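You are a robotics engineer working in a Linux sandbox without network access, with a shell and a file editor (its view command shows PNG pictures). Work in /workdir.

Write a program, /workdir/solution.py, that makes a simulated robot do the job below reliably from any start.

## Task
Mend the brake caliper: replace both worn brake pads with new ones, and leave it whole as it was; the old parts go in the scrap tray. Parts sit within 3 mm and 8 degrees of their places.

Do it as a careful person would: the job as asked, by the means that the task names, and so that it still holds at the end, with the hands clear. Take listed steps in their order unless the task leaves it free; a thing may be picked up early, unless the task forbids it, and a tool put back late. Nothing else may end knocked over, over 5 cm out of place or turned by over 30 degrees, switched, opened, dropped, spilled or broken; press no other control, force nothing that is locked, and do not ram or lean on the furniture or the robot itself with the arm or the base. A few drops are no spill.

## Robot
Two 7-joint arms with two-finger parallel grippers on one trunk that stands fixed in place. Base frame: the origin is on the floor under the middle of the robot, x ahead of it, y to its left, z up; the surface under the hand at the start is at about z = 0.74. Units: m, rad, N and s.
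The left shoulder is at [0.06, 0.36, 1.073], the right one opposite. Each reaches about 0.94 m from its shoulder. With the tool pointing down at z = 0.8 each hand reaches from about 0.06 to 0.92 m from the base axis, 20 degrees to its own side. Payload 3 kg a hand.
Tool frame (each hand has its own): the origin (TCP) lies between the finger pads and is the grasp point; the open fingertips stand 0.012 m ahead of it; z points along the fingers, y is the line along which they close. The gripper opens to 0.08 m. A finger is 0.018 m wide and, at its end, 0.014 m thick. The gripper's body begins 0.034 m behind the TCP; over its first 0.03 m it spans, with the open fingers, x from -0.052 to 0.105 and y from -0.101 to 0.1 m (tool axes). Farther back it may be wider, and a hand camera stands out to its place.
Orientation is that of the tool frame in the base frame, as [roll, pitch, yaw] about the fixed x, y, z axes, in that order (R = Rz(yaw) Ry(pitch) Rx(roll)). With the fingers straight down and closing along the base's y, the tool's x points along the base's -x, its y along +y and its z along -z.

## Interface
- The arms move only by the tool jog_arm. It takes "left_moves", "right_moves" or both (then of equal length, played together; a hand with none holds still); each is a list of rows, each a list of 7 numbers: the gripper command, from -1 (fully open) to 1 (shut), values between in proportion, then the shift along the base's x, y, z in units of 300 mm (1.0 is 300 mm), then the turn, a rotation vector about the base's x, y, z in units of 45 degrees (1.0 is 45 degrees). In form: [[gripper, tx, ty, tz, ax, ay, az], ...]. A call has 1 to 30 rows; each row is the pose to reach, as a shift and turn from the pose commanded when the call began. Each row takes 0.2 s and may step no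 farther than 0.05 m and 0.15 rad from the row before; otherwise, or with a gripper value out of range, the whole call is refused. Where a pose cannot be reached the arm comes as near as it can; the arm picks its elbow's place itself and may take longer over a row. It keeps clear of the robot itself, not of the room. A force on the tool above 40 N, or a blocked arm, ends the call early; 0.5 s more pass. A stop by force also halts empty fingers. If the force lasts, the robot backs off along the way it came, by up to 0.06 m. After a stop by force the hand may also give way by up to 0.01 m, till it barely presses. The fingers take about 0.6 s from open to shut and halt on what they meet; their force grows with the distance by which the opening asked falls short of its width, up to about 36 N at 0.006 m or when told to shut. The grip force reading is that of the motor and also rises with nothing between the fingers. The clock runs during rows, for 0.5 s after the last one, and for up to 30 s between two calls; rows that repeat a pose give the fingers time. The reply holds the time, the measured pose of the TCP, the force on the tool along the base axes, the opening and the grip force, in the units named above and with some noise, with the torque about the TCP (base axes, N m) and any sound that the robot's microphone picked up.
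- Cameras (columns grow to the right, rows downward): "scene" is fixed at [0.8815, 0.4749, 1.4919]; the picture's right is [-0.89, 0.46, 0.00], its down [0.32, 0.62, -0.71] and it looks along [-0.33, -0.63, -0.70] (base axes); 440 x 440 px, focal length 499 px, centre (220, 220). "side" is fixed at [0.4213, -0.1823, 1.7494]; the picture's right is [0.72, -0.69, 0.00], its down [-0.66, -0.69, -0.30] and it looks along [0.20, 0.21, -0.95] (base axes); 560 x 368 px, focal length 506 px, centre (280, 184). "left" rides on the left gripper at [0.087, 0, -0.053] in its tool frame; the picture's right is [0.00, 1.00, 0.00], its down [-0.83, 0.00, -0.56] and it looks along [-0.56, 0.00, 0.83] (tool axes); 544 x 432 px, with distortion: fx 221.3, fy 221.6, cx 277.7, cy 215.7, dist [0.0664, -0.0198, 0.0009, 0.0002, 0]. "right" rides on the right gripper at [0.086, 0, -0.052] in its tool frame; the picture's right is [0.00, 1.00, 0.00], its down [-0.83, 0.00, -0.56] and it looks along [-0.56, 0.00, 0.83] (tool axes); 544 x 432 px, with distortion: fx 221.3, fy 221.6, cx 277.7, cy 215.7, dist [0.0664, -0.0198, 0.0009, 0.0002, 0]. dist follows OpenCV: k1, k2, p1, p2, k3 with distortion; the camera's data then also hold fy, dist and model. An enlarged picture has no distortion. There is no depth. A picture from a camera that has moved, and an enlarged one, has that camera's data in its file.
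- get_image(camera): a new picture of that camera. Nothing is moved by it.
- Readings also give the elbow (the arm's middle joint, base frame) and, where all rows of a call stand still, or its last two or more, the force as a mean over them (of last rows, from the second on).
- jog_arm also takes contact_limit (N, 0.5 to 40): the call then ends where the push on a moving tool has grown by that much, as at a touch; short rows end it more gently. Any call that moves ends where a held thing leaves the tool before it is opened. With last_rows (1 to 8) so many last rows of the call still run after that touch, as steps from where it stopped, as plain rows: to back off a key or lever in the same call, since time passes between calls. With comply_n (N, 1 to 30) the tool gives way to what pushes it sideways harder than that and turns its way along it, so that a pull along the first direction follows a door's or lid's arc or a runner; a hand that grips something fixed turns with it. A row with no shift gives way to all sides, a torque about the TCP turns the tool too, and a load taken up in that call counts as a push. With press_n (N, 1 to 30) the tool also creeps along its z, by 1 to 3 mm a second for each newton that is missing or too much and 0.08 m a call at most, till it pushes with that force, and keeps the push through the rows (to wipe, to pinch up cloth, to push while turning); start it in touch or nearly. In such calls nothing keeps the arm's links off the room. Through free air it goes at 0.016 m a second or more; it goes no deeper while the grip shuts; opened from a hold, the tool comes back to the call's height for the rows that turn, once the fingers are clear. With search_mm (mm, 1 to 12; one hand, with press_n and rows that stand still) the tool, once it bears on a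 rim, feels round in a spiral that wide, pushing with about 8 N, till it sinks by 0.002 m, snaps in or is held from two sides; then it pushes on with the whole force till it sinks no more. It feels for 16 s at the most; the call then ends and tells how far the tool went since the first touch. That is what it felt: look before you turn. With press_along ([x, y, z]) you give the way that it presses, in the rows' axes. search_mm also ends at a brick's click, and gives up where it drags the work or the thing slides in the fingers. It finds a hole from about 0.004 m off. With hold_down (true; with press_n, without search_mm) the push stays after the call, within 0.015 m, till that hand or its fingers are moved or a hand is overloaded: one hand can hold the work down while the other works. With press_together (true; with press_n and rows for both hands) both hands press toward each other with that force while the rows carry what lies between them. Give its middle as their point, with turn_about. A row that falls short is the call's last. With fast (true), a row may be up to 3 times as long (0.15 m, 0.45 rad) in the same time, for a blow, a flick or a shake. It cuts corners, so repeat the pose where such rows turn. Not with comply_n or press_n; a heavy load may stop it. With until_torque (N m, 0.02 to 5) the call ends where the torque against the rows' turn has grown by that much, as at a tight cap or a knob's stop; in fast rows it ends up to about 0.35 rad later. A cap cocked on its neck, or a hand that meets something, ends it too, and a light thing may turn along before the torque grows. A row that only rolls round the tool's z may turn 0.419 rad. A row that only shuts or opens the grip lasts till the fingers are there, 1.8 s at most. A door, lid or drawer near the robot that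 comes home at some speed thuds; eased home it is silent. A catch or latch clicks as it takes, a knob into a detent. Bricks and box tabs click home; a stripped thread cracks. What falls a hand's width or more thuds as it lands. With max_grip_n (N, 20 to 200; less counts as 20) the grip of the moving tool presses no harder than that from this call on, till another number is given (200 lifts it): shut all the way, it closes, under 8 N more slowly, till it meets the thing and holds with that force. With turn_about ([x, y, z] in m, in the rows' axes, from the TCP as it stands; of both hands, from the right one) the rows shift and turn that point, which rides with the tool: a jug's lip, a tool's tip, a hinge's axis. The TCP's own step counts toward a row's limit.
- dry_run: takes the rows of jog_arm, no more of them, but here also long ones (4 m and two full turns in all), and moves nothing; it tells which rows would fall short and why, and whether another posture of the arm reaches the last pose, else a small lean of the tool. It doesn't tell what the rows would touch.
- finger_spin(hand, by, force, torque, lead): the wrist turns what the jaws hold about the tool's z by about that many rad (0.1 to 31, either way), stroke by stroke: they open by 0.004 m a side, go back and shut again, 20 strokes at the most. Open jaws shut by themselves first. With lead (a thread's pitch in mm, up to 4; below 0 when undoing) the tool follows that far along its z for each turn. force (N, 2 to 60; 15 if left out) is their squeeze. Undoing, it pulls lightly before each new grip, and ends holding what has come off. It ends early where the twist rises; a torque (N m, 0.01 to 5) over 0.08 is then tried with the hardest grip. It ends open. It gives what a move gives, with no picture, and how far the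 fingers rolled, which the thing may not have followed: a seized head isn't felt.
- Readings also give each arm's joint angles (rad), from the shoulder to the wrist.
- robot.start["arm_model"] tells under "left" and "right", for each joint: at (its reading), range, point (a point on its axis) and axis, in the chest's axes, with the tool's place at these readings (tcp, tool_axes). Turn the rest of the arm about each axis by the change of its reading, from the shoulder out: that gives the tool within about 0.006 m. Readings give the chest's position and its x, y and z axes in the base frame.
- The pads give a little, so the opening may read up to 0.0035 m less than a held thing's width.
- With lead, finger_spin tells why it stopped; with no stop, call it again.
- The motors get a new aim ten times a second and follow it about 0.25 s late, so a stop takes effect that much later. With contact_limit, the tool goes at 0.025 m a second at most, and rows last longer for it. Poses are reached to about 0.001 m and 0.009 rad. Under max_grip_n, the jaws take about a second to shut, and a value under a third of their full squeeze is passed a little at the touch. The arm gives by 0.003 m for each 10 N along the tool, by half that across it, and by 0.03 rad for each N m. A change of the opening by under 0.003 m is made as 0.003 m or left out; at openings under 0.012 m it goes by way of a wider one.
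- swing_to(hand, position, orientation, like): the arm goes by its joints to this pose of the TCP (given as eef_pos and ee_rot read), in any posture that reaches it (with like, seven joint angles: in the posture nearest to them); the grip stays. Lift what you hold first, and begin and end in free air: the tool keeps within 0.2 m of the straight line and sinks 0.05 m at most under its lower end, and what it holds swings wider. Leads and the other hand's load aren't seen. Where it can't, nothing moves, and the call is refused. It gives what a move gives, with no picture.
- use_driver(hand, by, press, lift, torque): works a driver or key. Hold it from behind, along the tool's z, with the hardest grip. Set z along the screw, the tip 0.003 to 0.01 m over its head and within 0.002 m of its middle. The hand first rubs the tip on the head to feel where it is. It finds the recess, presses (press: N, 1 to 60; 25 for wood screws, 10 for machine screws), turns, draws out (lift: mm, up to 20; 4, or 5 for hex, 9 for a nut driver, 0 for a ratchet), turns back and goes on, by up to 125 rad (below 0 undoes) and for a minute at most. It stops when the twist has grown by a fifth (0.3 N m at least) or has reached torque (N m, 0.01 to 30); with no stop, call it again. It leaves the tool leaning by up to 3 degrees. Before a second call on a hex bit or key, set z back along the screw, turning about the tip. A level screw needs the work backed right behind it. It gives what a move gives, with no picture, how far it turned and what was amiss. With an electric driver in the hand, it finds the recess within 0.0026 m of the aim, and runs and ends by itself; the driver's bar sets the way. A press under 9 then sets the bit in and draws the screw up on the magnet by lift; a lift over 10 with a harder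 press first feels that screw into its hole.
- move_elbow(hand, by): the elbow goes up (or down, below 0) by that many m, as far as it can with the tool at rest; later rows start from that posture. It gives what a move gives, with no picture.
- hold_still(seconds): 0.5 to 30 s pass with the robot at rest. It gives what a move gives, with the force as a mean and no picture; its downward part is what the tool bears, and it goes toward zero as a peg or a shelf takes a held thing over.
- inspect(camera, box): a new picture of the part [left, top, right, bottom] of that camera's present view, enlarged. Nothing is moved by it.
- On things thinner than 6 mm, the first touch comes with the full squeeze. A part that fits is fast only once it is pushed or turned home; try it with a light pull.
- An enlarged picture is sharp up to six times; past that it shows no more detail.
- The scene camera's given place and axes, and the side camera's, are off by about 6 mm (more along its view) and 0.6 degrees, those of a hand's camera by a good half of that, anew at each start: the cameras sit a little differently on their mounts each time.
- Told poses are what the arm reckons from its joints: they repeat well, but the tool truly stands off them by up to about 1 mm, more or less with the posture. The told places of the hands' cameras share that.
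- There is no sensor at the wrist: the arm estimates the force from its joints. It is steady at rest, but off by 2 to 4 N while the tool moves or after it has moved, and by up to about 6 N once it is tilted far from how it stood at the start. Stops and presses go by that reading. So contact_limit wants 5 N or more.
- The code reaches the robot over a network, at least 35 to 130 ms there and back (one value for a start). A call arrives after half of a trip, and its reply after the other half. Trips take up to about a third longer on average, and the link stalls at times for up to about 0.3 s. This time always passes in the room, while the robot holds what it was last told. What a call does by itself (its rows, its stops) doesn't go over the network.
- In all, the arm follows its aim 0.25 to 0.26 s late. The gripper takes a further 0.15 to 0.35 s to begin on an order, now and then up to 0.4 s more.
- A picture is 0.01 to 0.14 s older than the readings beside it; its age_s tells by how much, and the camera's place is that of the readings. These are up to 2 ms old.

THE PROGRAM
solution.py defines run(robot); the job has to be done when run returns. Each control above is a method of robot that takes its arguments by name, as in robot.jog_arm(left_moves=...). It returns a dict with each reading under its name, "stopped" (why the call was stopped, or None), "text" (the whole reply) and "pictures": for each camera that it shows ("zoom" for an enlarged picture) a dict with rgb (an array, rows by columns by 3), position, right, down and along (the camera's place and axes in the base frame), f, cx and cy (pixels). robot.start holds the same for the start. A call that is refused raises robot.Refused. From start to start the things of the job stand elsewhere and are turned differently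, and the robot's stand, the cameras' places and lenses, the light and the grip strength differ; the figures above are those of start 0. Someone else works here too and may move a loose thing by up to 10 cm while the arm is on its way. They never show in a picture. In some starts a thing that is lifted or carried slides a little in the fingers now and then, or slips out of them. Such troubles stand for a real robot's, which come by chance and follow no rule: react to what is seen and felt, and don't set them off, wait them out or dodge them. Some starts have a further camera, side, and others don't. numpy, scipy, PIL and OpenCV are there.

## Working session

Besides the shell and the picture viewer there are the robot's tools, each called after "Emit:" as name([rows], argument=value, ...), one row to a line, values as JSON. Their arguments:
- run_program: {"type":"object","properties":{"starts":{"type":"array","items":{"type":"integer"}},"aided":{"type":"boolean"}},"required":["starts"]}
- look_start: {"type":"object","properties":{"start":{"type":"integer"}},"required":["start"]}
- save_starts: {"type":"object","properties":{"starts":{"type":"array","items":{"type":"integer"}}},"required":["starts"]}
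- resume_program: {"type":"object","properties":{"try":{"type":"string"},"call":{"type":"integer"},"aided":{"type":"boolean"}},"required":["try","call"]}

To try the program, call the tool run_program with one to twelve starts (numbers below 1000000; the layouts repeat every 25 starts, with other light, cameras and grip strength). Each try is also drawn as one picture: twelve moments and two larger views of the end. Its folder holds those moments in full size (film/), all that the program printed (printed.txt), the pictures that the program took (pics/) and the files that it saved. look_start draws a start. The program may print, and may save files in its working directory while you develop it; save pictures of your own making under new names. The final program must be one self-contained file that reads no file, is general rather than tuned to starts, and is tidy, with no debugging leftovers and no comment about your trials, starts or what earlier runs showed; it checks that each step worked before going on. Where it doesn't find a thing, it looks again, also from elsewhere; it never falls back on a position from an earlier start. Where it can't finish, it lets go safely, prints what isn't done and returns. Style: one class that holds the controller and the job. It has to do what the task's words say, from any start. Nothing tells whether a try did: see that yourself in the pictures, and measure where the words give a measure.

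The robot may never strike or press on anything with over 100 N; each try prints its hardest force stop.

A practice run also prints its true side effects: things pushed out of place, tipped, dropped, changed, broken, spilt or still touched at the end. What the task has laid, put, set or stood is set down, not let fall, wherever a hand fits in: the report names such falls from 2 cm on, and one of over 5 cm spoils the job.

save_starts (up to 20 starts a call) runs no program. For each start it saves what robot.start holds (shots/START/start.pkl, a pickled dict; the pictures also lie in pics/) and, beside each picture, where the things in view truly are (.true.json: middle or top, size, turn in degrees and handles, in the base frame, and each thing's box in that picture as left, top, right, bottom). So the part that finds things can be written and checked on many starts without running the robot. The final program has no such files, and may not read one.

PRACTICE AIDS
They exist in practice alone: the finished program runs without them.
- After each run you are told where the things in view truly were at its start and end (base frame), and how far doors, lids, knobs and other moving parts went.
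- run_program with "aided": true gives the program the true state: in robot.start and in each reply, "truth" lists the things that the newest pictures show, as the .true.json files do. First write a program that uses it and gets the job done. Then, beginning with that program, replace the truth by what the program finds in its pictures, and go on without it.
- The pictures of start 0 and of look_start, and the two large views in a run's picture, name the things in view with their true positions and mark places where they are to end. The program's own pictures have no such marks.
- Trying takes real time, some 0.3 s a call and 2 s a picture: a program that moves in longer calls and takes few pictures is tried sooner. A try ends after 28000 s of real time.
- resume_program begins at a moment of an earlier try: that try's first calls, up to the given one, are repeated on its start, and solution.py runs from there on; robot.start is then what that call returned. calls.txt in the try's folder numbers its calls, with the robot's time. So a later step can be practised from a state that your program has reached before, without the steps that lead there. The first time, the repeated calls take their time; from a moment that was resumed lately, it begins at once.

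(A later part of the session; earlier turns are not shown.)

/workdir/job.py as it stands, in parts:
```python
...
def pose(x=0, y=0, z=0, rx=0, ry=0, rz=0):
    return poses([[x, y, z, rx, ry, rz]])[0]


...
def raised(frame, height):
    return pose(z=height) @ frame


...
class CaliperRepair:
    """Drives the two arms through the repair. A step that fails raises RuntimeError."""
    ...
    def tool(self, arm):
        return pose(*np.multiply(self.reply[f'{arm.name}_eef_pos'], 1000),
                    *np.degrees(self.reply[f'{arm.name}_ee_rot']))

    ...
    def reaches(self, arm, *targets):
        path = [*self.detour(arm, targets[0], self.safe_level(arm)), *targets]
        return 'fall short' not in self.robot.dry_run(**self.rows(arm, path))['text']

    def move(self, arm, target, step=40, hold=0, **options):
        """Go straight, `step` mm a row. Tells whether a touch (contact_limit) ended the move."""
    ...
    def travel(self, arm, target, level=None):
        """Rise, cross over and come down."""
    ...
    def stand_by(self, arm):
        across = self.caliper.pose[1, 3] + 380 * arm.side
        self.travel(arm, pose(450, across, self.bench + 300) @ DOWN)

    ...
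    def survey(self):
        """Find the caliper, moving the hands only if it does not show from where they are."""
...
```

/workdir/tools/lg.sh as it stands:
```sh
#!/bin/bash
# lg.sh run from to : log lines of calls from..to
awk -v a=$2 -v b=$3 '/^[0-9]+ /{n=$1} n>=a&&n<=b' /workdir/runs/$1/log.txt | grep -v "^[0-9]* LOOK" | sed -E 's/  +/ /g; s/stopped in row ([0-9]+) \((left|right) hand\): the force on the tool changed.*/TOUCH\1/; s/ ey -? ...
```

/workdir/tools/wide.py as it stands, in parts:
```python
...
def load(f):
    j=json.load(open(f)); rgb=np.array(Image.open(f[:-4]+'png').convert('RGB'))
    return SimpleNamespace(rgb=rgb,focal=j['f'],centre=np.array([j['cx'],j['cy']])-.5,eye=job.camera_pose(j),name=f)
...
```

```bash
cd /workdir && tools/lg.sh 027_start7 204 227 130 | grep -v "approach\|best_within\|^ T" | head -24; python - <<'E'
import pickle,re,glob
s=pickle.load(open('shots/0/start.pkl','rb')); print(s['arm_model']['right']['range'][-1],s['arm_model']['right']['axis'][-1])
for r in sorted(glob.glob('runs/022_*')):
    L=open(r+'/log.txt').read(); print(r[9:], max(map(float,re.findall(r' l t .* ey (\S+)',L))), min(map(float,re.findall(r' r t .* ey (\S+)',L))), end='; ')
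E
cat > dev/probe.py <<'E'
import numpy as np
def tweak(J, spy):
    s=J.CaliperRepair(spy); s.survey(); arm=s.left; s.use(arm); C=arm.caliper; DOWN=J.DOWN; pose=J.pose
    arm.opening=30
    for y in (201,269):
        print(y,[(t,s.reaches(arm,C@pose(-27,y,60,rz=180)@DOWN,C@pose(-27,y,5,ry=-t)@pose(rz=180)@DOWN)) for t in (60,70,80,90)])
    base=C@pose(-140,20,-70)
    for yaw,ts in ((0,(0,25,35,50)),(180,(35,45,55,65,75))):
        for t in ts:
            T=base@pose(z=100,ry=-t)@pose(rz=yaw)@DOWN
            s.travel(arm,T); s.move(arm,J.raised(T,-30 if t<50 or yaw else -10)); s.move(arm,J.raised(T,-100),step=3,contact_limit=6)
            print(yaw,t,'z %.1f'%(s.tool(arm)[2,3]-s.bench),spy.r and s.reply['stopped'] and s.reply['stopped'][-70:][:45],np.round(s.reply['left_moment'],2),'ey',s.reply['left_elbow'][1:])
            s.move(arm,T)
    s.travel(arm,base@pose(z=150,rz=180)@DOWN); s.stand_by(arm)
E
cat > solution.py <<'E'
import sys; sys.path[:0]=['/workdir/dev']
import importlib, wrap, probe; importlib.reload(wrap); importlib.reload(probe)
def run(robot): wrap.run(robot, probe.tweak)
E
```

```text
204 attempt/scrap/swing_down r t 222.3 [ 639.4 -209.6 788.6 0.2 -19.2 0.2] F [-1.6 1.2 4. ] w 19.8 g 20 
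205 attempt/scrap/swing_down r t 223.7 [ 632.2 -209.5 782.2 0.1 -12.3 0. ] F [0.1 1.3 2.9] w 19.8 g 21 
206 attempt/scrap/swing_down r t 224.8 [ 626.3 -209.7 774.8 0.1 -6.2 0.1] F [-2. 2.2 3.6] w 19.8 g 20 
207 attempt/scrap/swing_down r t 225.6 [ 625.4 -209.6 773.1 0.3 -4.4 0.1] F [-1.5 1.4 2.5] w 19.8 g 20 
208 attempt/scrap/swing_down r t 226.9 [ 621.4 -209.9 766.2 -0.1 0. -0. ] F [-0.9 1.2 0.5] w 29.7 g 0 
209 attempt/scrap/swing_down r t 228.7 [ 621.3 -209.8 766.2 -0.1 0. 0.1] F [-1. 1. 0.5] w 0.0 g 10 
SLIP near worn pad
PRINT near worn pad: left the tool (emulated)
210 recover/let_go/open_to r t 230.5 [ 621.3 -209.8 766.2 -0.1 0. 0.1] F [-0.9 1.1 0.2] w 30.0 g 0 
211 recover/let_go r t 231.6 [ 621.1 -210.4 796. -0.1 -0.1 0.1] F [-0.3 0.8 -0.4] w 30.0 g 0 
213 attempt/find/travel/shift r t 234.1 [ 622. -209.9 929.2 -0.1 0. 0.1] F [-1.3 0.7 -0.3] w 30.0 g 0 
214 attempt/find/travel r t 235.2 [ 581.8 -209.9 929.4 -0.1 -0.2 0. ] F [-1.5 0.8 0.2] w 30.0 g 0 
 fit v24 scan WORN_PAD 0.61 [ 631.6 -209.4 744.8 180. -89.1 -179.6] d [ 0.2 -0.4 3.3 0. -0.9 0.4]
 fit v24 scan WORN_PAD 0.57 [ 631. -209.3 745.2 -0. 87.2 -179.4] d [-1. 0.3 0.8 -0. -2.8 0.6]
217 dry_run right hand would fall short: row 2 (row 2: joint 7 at its end (1 is at the shoulder); short by 0.013 m and 0.559 rad; 
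218 dry_run right hand would fall short: row 2 (row 2: joint 2, 7 at its end (1 is at the shoulder); short by 0.015 m and 0.628 ra
219 dry_run right hand would fall short: row 2 (row 2: joint 7 at its end (1 is at the shoulder); short by 0.011 m and 0.489 rad; 
220 dry_run right hand would fall short: row 2 (row 2: joint 2, 7 at its end (1 is at the shoulder); short by 0.016 m and 0.681 ra
221 dry_run right hand would fall short: row 2 (row 2: joint 7 at its end (1 is at the shoulder); short by 0.008 m and 0.367 rad; 
222 dry_run right hand would fall short: row 2 (row 2: joint 2, 7 at its end (1 is at the shoulder); short by 0.016 m and 0.716 ra
223 dry_run right hand would fall short: row 2 (row 2: joint 7 at its end (1 is at the shoulder); short by 0.003 m and 0.122 rad; 
225 attempt/find/examine/travel r t 247.4 [ 604.9 -210. 853.3 0.1 -0.1 90.1] F [-0.9 0.7 0.5] w 30.0 g 0 
226 attempt/find/examine/travel r t 250.6 [ 627. -210.2 853.6 0. 33. -179.7] F [0. 0.4 1.4] w 30.0 g 0 
227 attempt/find/examine/travel r t 251.8 [ 627.3 -209.5 794.6 0.1 33. -179.6] F [-0.1 -0.2 1.6] w 30.0 g 0 
[-3.64774, 2.07694] [0.0007, -0.0004, -1.0]
start1 0.39 -0.36; start2 0.38 -0.36; start3 0.39 -0.36; start33 0.39 -0.36; start35 0.39 -0.37; start4 0.38 -0.38; start5 0.39 -0.35; start6 0.39 -0.37; start7 0.39 -0.37; start9 0.39 -0.36; 
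```

Emit:
run_program(starts=[1], aided=true)

```text
start 1: the program ran to its end; ended at 108 s after 70 calls; force stops 1, the hardest at 40 N; side effects: none; picture: runs/028_start1/film.png
truly, at the start (base frame, m): new brake pad middle [0.729, 0.259, 0.776], turned -90.0 degrees; new brake pad middle [0.729, 0.191, 0.776], turned -90.0 degrees; dust cover middle [0.755, -0.01, 0.828], turned -90.0 degrees; scrap tray top [0.745, -0.275, 0.744], turned -90.0 degrees
truly, at the end (base frame, m): new brake pad middle [0.729, 0.259, 0.776], turned -90.0 degrees; new brake pad middle [0.729, 0.191, 0.776], turned -90.0 degrees; dust cover middle [0.755, -0.01, 0.828], turned -90.0 degrees; scrap tray top [0.745, -0.275, 0.744], turned -90.0 degrees; blue plug middle [0.559, -0.6, 0.746], turned -180.0 degrees; black plug middle [0.627, -0.585, 0.746], turned -180.0 degrees; scrap tray middle [0.745, -0.275, 0.754], turned -90.0 degrees; yellow plug middle [0.697, -0.595, 0.746], turned -180.0 degrees
201 [(60, True), (70, True), (80, True), (90, True)]
269 [(60, True), (70, True), (80, True), (90, True)]
0 0 z 12.5 ommanded pose now lies on the row's line, as  [-0.   0.1 -0. ] ey [0.2271, 1.23]
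0 25 z 14.9 s are from after the stop); the commanded pos [ 0.1  0.2 -0.1] ey [0.169, 1.238]
0 35 z 15.2 ommanded pose now lies on the row's line, as  [0.4 0.1 0. ] ey [0.1131, 1.21]
0 50 z 40.7 ommanded pose now lies on the row's line, as  [-0.1  0.3  0.2] ey [0.0521, 1.145]
180 35 z 15.3 ommanded pose now lies on the row's line, as  [ 0.   0.5 -0.1] ey [0.28, 1.2311]
180 45 z 15.2 ommanded pose now lies on the row's line, as  [-0.1  0.4 -0.2] ey [0.2679, 1.234]
180 55 z 16.9 ommanded pose now lies on the row's line, as  [0.  0.5 0. ] ey [0.252, 1.2349]
180 65 z 28.0 ommanded pose now lies on the row's line, as  [ 0.3  0.3 -0.2] ey [0.238, 1.2389]
180 75 z 38.9 ommanded pose now lies on the row's line, as  [ 0.3  0.3 -0.1] ey [0.2209, 1.2359]
```

```bash
cd /workdir; ls; ls dev tools; wc -l job.py; sed -n 1,420p job.py
```

```text
__pycache__
dev
job.py
pics
runs
shots
solution.py
src
start0
tools
dev:
__pycache__
aid1.py
ba.py
base.py
cases.py
drops.py
edge.py
geo.py
job_022.py
job_024.py
off.py
ov.py
perturb.py
probe.py
slip1.py
sol_wrap.py
t1.py
t2.py
t3.py
wrap.py

tools:
lg.sh
montage.py
rep.py
show.py
sv.py
wide.py
1089 job.py
"""Replace both worn pads of a brake caliper and put the old ones in the scrap tray.

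Lengths are in mm and angles in degrees; a pose is a 4 x 4 matrix. Things are picked out by their
colour and then measured by fitting edge models to the pictures of the hand cameras. The caliper's
frame lies in the middle of its top face, with x along the pad pin, from head to tip.
"""
from contextlib import suppress
from types import SimpleNamespace

import cv2
import numpy as np
from numpy.linalg import inv, norm
from scipy.spatial import ConvexHull
from scipy.spatial.transform import Rotation


# ---------------------------------------------------------------------------------------- poses

def poses(rows):
    """Poses from rows of x, y, z and turns about the fixed x, y, z axes."""
    rows = np.asarray(rows, float)
    result = np.tile(np.eye(4), (len(rows), 1, 1))
    result[:, :3, :3] = Rotation.from_euler('xyz', rows[:, 3:], degrees=True).as_matrix()
    result[:, :3, 3] = rows[:, :3]
    return result


def pose(x=0, y=0, z=0, rx=0, ry=0, rz=0):
    return poses([[x, y, z, rx, ry, rz]])[0]


def apply(frame, points):
    return np.asarray(points, float) @ frame[:3, :3].T + frame[:3, 3]


def heading(frame):
    """Turn of a frame about the vertical, read from its y axis."""
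    return np.degrees(np.arctan2(-frame[0, 1], frame[1, 1]))


def roll(frame):
    """Turn of a frame about its own y axis, away from upright."""
    return np.degrees(np.arctan2(-frame[2, 0], frame[2, 2]))


def difference(target, start):
    """Shift and rotation vector, along the base axes, that take start to target."""
    turn = Rotation.from_matrix(target[:3, :3] @ start[:3, :3].T).as_rotvec(degrees=True)
    return target[:3, 3] - start[:3, 3], turn


def displaced(start, shift, turn):
    result = np.eye(4)
    result[:3, :3] = Rotation.from_rotvec(turn, degrees=True).as_matrix() @ start[:3, :3]
    result[:3, 3] = start[:3, 3] + shift
    return result


def camera_pose(picture):
    axes = np.stack([picture['right'], picture['down'], picture['along']], 1)
    return displaced(np.eye(4), np.asarray(picture['position']) * 1000,
                     Rotation.from_matrix(axes).as_rotvec(degrees=True))


# --------------------------------------------------------------------------------------- shapes

def prism(outline, axis, low, high):
    return np.concatenate([np.insert(np.asarray(outline, float), axis, end, 1) for end in (low, high)])


def box(xs, ys, zs):
    return np.array([(x, y, z) for x in xs for y in ys for z in zs], float)


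def polygon(radius, sides, centre=(0, 0), phase=0):
    angles = np.radians(phase) + 2 * np.pi * np.arange(sides) / sides
    return np.stack([np.cos(angles), np.sin(angles)], 1) * radius + centre


def mirrored(half):
    return np.concatenate([half, np.multiply(half, (-1, 1))])


def rounded(half_x, half_y, radius, steps=3):
    """Rectangle with each corner cut in so many steps."""
    corner = polygon(radius, 4 * steps, (half_x - radius, half_y - radius))[:steps + 1]
    return mirrored(np.concatenate([corner, corner * (1, -1)]))


def slab(half_x, half_y, radius, bottom, top, edge):
    """Rounded block whose top edge is rounded too."""
    levels = [(0, bottom), (0, top - edge), (0.3 * edge, top - 0.3 * edge), (edge, top)]
    return np.concatenate([np.insert(rounded(half_x - inset, half_y - inset, radius - inset), 2, z, 1)
                           for inset, z in levels])


def shape(sharp=(), smooth=(), bulk=(), lines=()):
    """Edge model of convex solids, each given by its corners.

    Sharp solids show their outline and their creases, smooth ones their outline alone, and bulk
    only hides what lies behind it. Lines are edges that show from everywhere.
    """
    hulls = [ConvexHull(corners) for corners in (*sharp, *smooth, *bulk)]
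    planes = [np.unique(hull.equations.round(5), axis=0) for hull in hulls]
    edges = [(*np.asarray(ends, float), np.zeros(3), np.zeros(3), False) for ends in lines]
    for number, hull in enumerate(hulls[:len(sharp) + len(smooth)]):
        for face, corner in np.argwhere(hull.neighbors > np.arange(len(hull.neighbors))[:, None]):
            one, other = hull.equations[[face, hull.neighbors[face, corner]], :3]
            if one @ other < 0.9995:
                ends = hull.points[np.delete(hull.simplices[face], corner)]
                edges.append((*ends, one, other, number < len(sharp) and one @ other < 0.8))
    samples = []
    for start, end, one, other, crease in edges:
        length = norm(end - start)
        count = int(3 * np.sqrt(length))
        samples += [(*start + (end - start) * (k + 0.5) / count, *(end - start) / length,
                     *one, *other, crease) for k in range(count)]
    table = np.reshape(samples, (-1, 13))
    touching = sum((table[:, :3] @ faces[:, :3].T + faces[:, 3]).max(1) < 0.02 for faces in planes)
    table = table[np.broadcast_to(touching, len(table)) < 2]
    return SimpleNamespace(points=table[:, :3], directions=table[:, 3:6], planes=planes,
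                           normals=table[:, 6:12].reshape(-1, 2, 3), creases=table[:, 12] > 0)


def pad_shape(face, *bulk):
    """Origin in the backing plate, level with the caliper's top when seated; the lining faces +x."""
    plate = prism(mirrored([(21.95, -2), (21.95, -35.2), (19.5, -37.7)]), 0, -1.77, 1.77)
    tab = prism(mirrored([(6, 19), (9.95, 15), (9.95, -2.2)]), 0, -1.77, 1.77)
    hole = prism(polygon(4.37, 12, (0, 9.2)), 0, -1.83, 1.83)
    lining = prism([(1.8, -33), (face, -34), (face, -7.7), (1.8, -6.7)], 1, -17.6, 17.6)
    return shape(sharp=[plate, tab, hole, lining], bulk=bulk)


def finger_edges(width):
    edges = [[(8.96, 9.31, -4), (8.96, 9.31, 7)], [(8.96, 14.25, -4), (8.96, 14.16, 7)],
             [(7, 8.17, -5.43), (-7, 8.17, -5.43)], [(6.71, 1.5, 11.49), (6.71, 12, 11.49)],
             [(-8.54, 1.5, -5.43), (-8.54, 7, -5.43)]]
    return shape(lines=[np.add(edge, (0, width / 2, 0)) * (1, side, 1) for edge in edges for side in SIDES])


def gripper_bulk(width):
    tip = box((-9, 9), (0, 15), (-6, 12.2))
    root = prism([(7.5, -5), (17, -5), (28, -22), (28, -36), (16, -36)], 0, -10, 10)
    fingers = [(solid + (0, width / 2, 0)) * (1, side, 1) for solid in (tip, root) for side in SIDES]
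    return shape(bulk=[*fingers, box((-30, 19), (-105, 105), (-90, -33))])


SIDES = (-1, 1)
CALIPER = shape(
    sharp=[*(prism(polygon(4.17, 6, (48 * i, 72.9 * j), 30), 2, -62.55, -58.5) for i in SIDES for j in SIDES),
           *(prism(polygon(5.8, 6, (32 * i, -9.95)), 0, -47.4, -44) for i in SIDES),
           *(prism(mirrored([(5.07, -0.1), (6.6, -4.7), (6.6, -13)]), 1, 20.4 * i, 22.65 * i) for i in SIDES),
           *(prism(mirrored([(3.5, 16.2), (6.53, 13.2), (6.53, 0.05)]), 0, 17 * i, 24 * i) for i in SIDES),
           prism(polygon(4.3, 12, (0, 9)), 0, -24.1, -24.05)],
    smooth=[slab(59.9, 84.75, 10, -68.4, -62.6, 0.25)],
    bulk=[*(prism(mirrored([(46, 12.2 * i), (46, 35 * i), (37.5, 43.5 * i)])[:, ::-1], 2, -30, -0.1) for i in SIDES),
          *(box((-12.2, 12.2), (22.7 * i, 45.6 * i), (-30, -0.2)) for i in SIDES),
          prism(rounded(43.6, 46.1, 8.4, 1), 2, -50, -22), box((-8, 14), (-64, 64), (-62.5, -24)),
          box((24, 38), (-45, -32), (-1, 18)), box((-47, 47), (-17, 17), (-42, -8)),
          box((-43, 43), (-37, 37), (-54, -22))])
COVER = shape(smooth=[prism(rounded(41.9, 30.96, 4, 1), 2, 0, 21), slab(41.65, 30.83, 3.75, 21.05, 24.2, 0.85),
                      slab(21.3, 6.2, 1.5, 24.2, 35.3, 0.7)])
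PIN = shape(sharp=[prism(polygon(5.95, 12), 0, -12.4, 0)],
            smooth=[np.concatenate([prism(polygon(2.52, 12), 0, -0.1, 46.6), prism(polygon(0.96, 12), 0, 49, 50)])])
SPRING = shape(
    sharp=[prism(np.multiply([(12.1, 1.9), (14, 9.9), (17, 13), (23.1, 13), (26.1, 9.9), (26.1, 1.9)], (i, 1)),
                 0, -6.55, 6.55) for i in SIDES],
    smooth=[box((-6.55, 6.55), (-26, 26), (0, 2))])
WORN_PAD, NEW_PAD = pad_shape(3.9), pad_shape(7.34)
RACKED_PAD = pad_shape(7.34, box((-8, 14), (-27, 27), (-46, -20)))
TRAY = shape(sharp=[prism(rounded(65, 85, 10), 2, 0, 28)])


# --------------------------------------------------------------------------------------- vision

def project(view, points):
    """Pixels of points given in the camera's frame."""
    return points[..., :2] / np.maximum(points[..., 2:], 1) * view.focal + view.centre


def hidden(body, placed, points, eye, margin):
    """Which of the points the body hides from the eye."""
    points, eye = apply(inv(placed), points), apply(inv(placed), eye)
    result = np.zeros(len(points), bool)
    for faces in body.planes:
        slope = (eye - points) @ faces[:, :3].T + 1e-12
        cut = (margin - points @ faces[:, :3].T - faces[:, 3]) / slope
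        result |= np.where(slope < 0, cut, 0).max(1).clip(0) < np.where(slope > 0, cut, 1).min(1).clip(None, 1)
    return result


def visible_edges(view, body, placed, others):
    """Points and directions, in the body's frame, of the edges that show in the view."""
    eye = view.eye[:3, 3]
    rays = apply(inv(placed), eye) - body.points
    rays /= norm(rays, axis=1, keepdims=True)
    facing = np.einsum('nkj,nj->nk', body.normals, rays)
    shown = (facing.prod(1) <= 0) | (body.creases & (facing.min(1) > 0.15))
    shown &= np.abs((body.directions * rays).sum(1)) < 0.995
    pixels = project(view, apply(inv(view.eye) @ placed, body.points))
    shown &= ((pixels > 5) & (pixels < np.subtract(view.rgb.shape[1::-1], 6))).all(1)
    for other, where, margin in [(body, placed, -0.03), *((*other, 0.3) for other in others)]:
        shown[shown] = ~hidden(other, where, apply(placed, body.points[shown]), eye, margin)
    return body.points[shown], body.directions[shown]


def edge_pixels(view, points, directions, seen):
    """Pixels and unit tangents of edge samples whose frame has the pose `seen` in the camera."""
    pixels = project(view, apply(seen, points))
    tangents = project(view, apply(seen, points + 0.1 * directions)) - pixels
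    return pixels, tangents / (norm(tangents, axis=1, keepdims=True) + 1e-9)


def edge_map(view, blur):
    """Edge strength and direction (as a doubled angle), spread over about `blur` pixels."""
    blur = max(round(blur), 0.5)
    if blur not in view.maps:
        gx, gy = cv2.Sobel(view.soft, -1, 1, 0) / 8, cv2.Sobel(view.soft, -1, 0, 1) / 8
        doubled = np.dstack([(gx * gx - gy * gy).sum(2), 2 * (gx * gy).sum(2)])
        doubled = cv2.GaussianBlur(doubled, (0, 0), 1.0)
        doubled /= norm(doubled, axis=2, keepdims=True) + 0.06
        view.maps[blur] = np.pad(cv2.GaussianBlur(doubled, (0, 0), blur), ((1, 1), (1, 1), (0, 0)))
    return view.maps[blur]


def edge_scores(view, body, others, typical, trials, blur):
    """How well (up to 1) the body's edges lie on those of the picture, for poses near a typical one."""
    points, directions = visible_edges(view, body, typical, others)
    stride = len(points) // 200 + 1
    points, directions = points[::stride], directions[::stride]
    seen = inv(view.eye) @ typical
    _, tangents = edge_pixels(view, points, directions, seen)
    doubled = 2 * np.arctan2(tangents[:, 0], -tangents[:, 1])
    field = edge_map(view, blur * view.focal / max(seen[2, 3], 50))
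    trials = (inv(view.eye) @ trials).astype(np.float32)
    placed = (trials[:, :3, :3] @ points.T.astype(np.float32) + trials[:, :3, 3:]).transpose(0, 2, 1)
    pixels = np.rint(project(view, placed) + 1).astype(int)
    found = field[pixels[..., 1].clip(0, len(field) - 1), pixels[..., 0].clip(0, field.shape[1] - 1)]
    return (found[..., 0] @ np.cos(doubled) + found[..., 1] @ np.sin(doubled)) / (len(points) + 10)


def nearest_edges(view, points, directions, seen, radius):
    """For each edge sample the picture's edge within about `radius` mm: pixel, normal per mm, weight."""
    pixels, tangents = edge_pixels(view, points, directions, seen)
    normals = tangents[:, ::-1] * (-1, 1)
    scale = view.focal / np.median(apply(seen, points)[:, 2])
    reach = int(np.ceil(max(2, radius * scale))) + 1
    across, along = np.arange(-reach - 1, reach + 2), np.arange(-3, 4)
    grid = (pixels[:, None, None] + across[:, None, None] * normals[:, None, None]
            + along[:, None] * tangents[:, None, None])
    strips = cv2.remap(view.soft, grid.reshape(len(points), -1, 2).astype(np.float32), None,
                       cv2.INTER_LINEAR, borderMode=cv2.BORDER_REPLICATE)
    profile = strips.reshape(len(points), len(across), len(along), 3).mean(2)
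    slope = norm(profile[:, 2:] - profile[:, :-2], axis=2) / 2
    before, here, after, across = slope[:, :-2], slope[:, 1:-1], slope[:, 2:], across[2:-2]
    merit = ((here >= after) & (here > before)) * np.sqrt(here) * np.exp(-0.5 * (across / (0.6 * reach)) ** 2)
    best = np.arange(len(points)), merit.argmax(1)
    fraction = 0.5 * (before - after)[best] / np.minimum((before - 2 * here + after)[best], -1e-6)
    weights = np.clip((here[best] - 0.08) / 0.4, 0, 1) * (merit[best] > 0)
    return pixels + (across[best[1]] + fraction.clip(-1, 1))[:, None] * normals, normals / scale, weights


def refine(sights, place, start, sigma):
    """Robust least squares that lays model edges on picture edges.

    A sight is a view with edge points and directions; place(x) gives each sight's pose in its
    camera. The parameters x are expected within about sigma of zero.
    """
    x, prior = np.array(start, float), 1 / np.maximum(sigma, 1e-3) ** 2
    used = [k for k, (_, points, _) in enumerate(sights) if len(points)]
    for radius in (1.0, 0.7, 0.5, 0.4) if used else ():
        matches = [nearest_edges(*sights[k], place(x)[k], radius) for k in used]

        def misfit(values):
            seen = place(values)
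            return np.concatenate([((project(sights[k][0], apply(seen[k], sights[k][1])) - pixels) * normals).sum(1)
                                   for k, (pixels, normals, _) in zip(used, matches)])

        errors, step = misfit(x), np.zeros(len(x))
        slopes = np.stack([(misfit(x + nudge) - errors) / 1e-3 for nudge in 1e-3 * np.eye(len(x))], 1)
        strengths = np.concatenate([weights for _, _, weights in matches]) / 0.4 ** 2
        for _ in range(6):
            weighted = slopes.T * strengths / (1 + ((errors + slopes @ step) / (0.4 * radius)) ** 2) ** 2
            step = np.linalg.solve(weighted @ slopes + np.diag(prior), -weighted @ errors - prior * x)
        x += step
    return x


def fit(looks, guess, pivot, spread):
    """Pose that best explains the looks (view, body, things in the way), and its score.

    It is sought within +-spread of the guess: three shifts along and three turns about the axes
    of the pivot frame.
    """
    spread, local = np.array(spread, float), inv(pivot) @ guess
    size = norm(apply(local, looks[0][1].points), axis=1).mean()
    unit = np.repeat([1, np.degrees(1 / size)], 3)
    random = np.random.default_rng(0)

    def placed(rows):
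        return pivot @ poses(rows) @ local

    def rate(rows, typical, blur):
        scores = np.mean([edge_scores(*look, placed([typical])[0], placed(rows), blur) for look in looks], 0)
        return scores * (1 - 0.02 * ((rows / np.maximum(spread, 1e-3)) ** 2).sum(1))

    volume = np.prod(np.maximum(spread / unit, 1))
    count = int(np.clip(min(6 * volume, 600 * volume ** 0.43), 300, 400000))
    trials = random.uniform(-1, 1, (count, 6)) * spread
    scores = np.concatenate([rate(batch, np.zeros(6), 1.2) for batch in np.array_split(trials, count // 20000 + 1)])
    ranked, results = trials[np.argsort(-scores)[:5000]], []
    while len(ranked) and len(results) < 6 + count // 25000:
        best = ranked[0]
        ranked = ranked[norm((ranked - best) / unit, axis=1) > 3]
        for blur in (1.0, 0.6, 0.35, 0.2):
            trials = best + random.normal(size=(400, 6)) * np.minimum(1.2 * blur * unit, spread / 2)
            trials = np.vstack([best, trials.clip(-spread, spread)])
            scores = rate(trials, best, blur)
            best = trials[scores.argmax()]
        results.append((scores.max(), best))
    best = max(results, key=lambda result: result[0])[1]
    sights = [(view, *visible_edges(view, body, placed([best])[0], others)) for view, body, others in looks]
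    best = refine(sights, lambda x: [inv(look[0].eye) @ placed([x])[0] for look in looks], best, spread / 2)
    return placed([best])[0], rate(best[None], best, 0)[0]


def make_view(picture, arm, width):
    """An enlarged picture with the arm's best knowledge of where its camera and fingers were."""
    told = camera_pose(picture)
    return SimpleNamespace(
        rgb=picture['rgb'], soft=cv2.GaussianBlur(np.sqrt(picture['rgb'].astype(np.float32) + 4), (0, 0), 0.7),
        maps={}, focal=picture['f'], centre=np.array([picture['cx'], picture['cy']]) - 0.5,
        told=told, eye=told @ arm.camera_error, tool=told @ inv(arm.mount), width=width)


def sampled(view, image, points):
    """Values of an image at those of the points that lie in the view."""
    pixels = np.rint(project(view, apply(inv(view.eye), points))).astype(int)
    columns, rows = pixels[((pixels >= 0) & (pixels < image.shape[1::-1])).all(1)].T
    return image[rows, columns]


def tints(view, bench):
    """Blueness and redness of each pixel, taken against those of the bench in front of the robot."""
    logs = np.log(cv2.GaussianBlur(view.rgb, (0, 0), 0.8) + 4.0)
    logs -= np.median(sampled(view, logs, box(range(480, 680, 10), range(-600, 600, 10), (bench,))), 0)
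    return np.dstack([logs[..., 2] - logs[..., 0], logs[..., 0] - logs[..., 1]])


def patches(view, tint, colours, grid, areas):
    """Middles of the patches of these colours on a level grid of 1 mm, if their area is within limits."""
    likeness = np.max([np.exp(-(norm(tint - hue, axis=2) / (0.12 + 0.2 * norm(hue))) ** 2) for hue in colours], 0)
    pixels = project(view, apply(inv(view.eye), grid)).astype(np.float32)
    plan, found = cv2.blur(cv2.remap(likeness, pixels, None, cv2.INTER_LINEAR), (3, 3)), []
    for least in (0.55, 0.25):
        for outline in cv2.findContours(np.uint8(plan > least), cv2.RETR_EXTERNAL, cv2.CHAIN_APPROX_SIMPLE)[0]:
            (column, row), sides, _ = cv2.minAreaRect(outline)
            spot = grid[0, 0] + (column, row, 0)
            if areas[0] < np.prod(sides) < areas[1] and all(norm(spot - other) > 8 for other in found):
                found.append(spot)
    return found


def gripper_in(view):
    return gripper_bulk(view.width), view.tool


def calibrate(finger_views, caliper_views, guess, bodies):
    """True pose of a hand camera within its told pose, and the caliper's pose as that arm sees it."""
    first = finger_views[0]
    looks = [(view, finger_edges(view.width), []) for view in finger_views]
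    apparent, finger_score = fit(looks, first.tool, first.tool, (9, 9, 12, 0, 0, 0))
    shift = (inv(first.told) @ first.tool @ inv(apparent) @ first.eye)[:3, 3]
    for view in finger_views + caliper_views:
        view.eye = view.told @ pose(*shift)
    sights = [(view, *visible_edges(view, body, view.tool, [])) for view, body, _ in looks]

    def blockers(view, body, where):
        return [gripper_in(view), *((other, where @ seat) for other, seat in bodies if other is not body)]

    looks = [(view, CALIPER, blockers(view, CALIPER, guess)) for view in caliper_views]
    rough, caliper_score = fit(looks, guess, guess, (9, 9, 9, 0, 0, 3))
    seats = [(view, body, seat) for view in caliper_views for body, seat in bodies if body is CALIPER or body is COVER]
    sights += [(view, *visible_edges(view, body, rough @ seat, blockers(view, body, rough)))
               for view, body, seat in seats]

    def place(x):
        error, caliper = pose(*x[:6]), rough @ pose(*x[6:9], rz=x[9])
        return ([inv(view.told @ error) @ view.tool for view in finger_views]
                + [inv(view.told @ error) @ caliper @ seat for view, _, seat in seats])

    x = refine(sights, place, np.r_[shift, np.zeros(7)], np.array([4, 4, 4, 0.25, 0.25, 0.25, 3, 3, 3, 1]))
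    return pose(*x[:6]), rough @ pose(*x[6:9], rz=x[9]), min(finger_score, caliper_score)


# --------------------------------------------------------------------------------------- things

DOWN = pose(ry=180)             # the tool with its fingers down, closing along y
UP = np.array([0.0, 0.0, 1.0])
AHEAD = (650, 0)                # where the search for the caliper begins
BENCH_BELOW = 70                # the bench lies so far under the caliper's top
FINGERTIPS = box((-8.75, 8.75), (-10, 10), (12,))
HAND = box(np.linspace(-52, 105, 9), np.linspace(-100, 100, 9), (-34, -64))
ASKEW = (15, 15, 12, 22, 28, 24)    # how far a part that has fallen is sought from its last place
ALL_ROUND, HALF_ROUND = range(0, 360, 30), range(-75, 90, 30)
ATTEMPTS = 8

# Blueness and redness against the bench.
STEEL_BLUE, BRIGHT_BLUE, RED, GREY, RUST = (0.93, -0.47), (1.35, -0.55), (-0.55, 0.62), (0.38, -0.15), (-0.2, 0.15)


def thing(name, body, middle, radius, colours, areas, rests, turns, seen=0.38, **more):
    """Description and state of a thing.

    Rests are the ways it can lie on the bench, each a body as it shows there and its pose over
    the spot; turns are the headings to try; seen is the least edge score that counts as a find.
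    """
    return SimpleNamespace(name=name, body=body, shown=body, middle=middle, radius=radius, colours=colours,
                           areas=areas, rests=rests, turns=turns, seen=seen, pose=None, near=AHEAD, seated=False,
                           dropped=False, **more)
```

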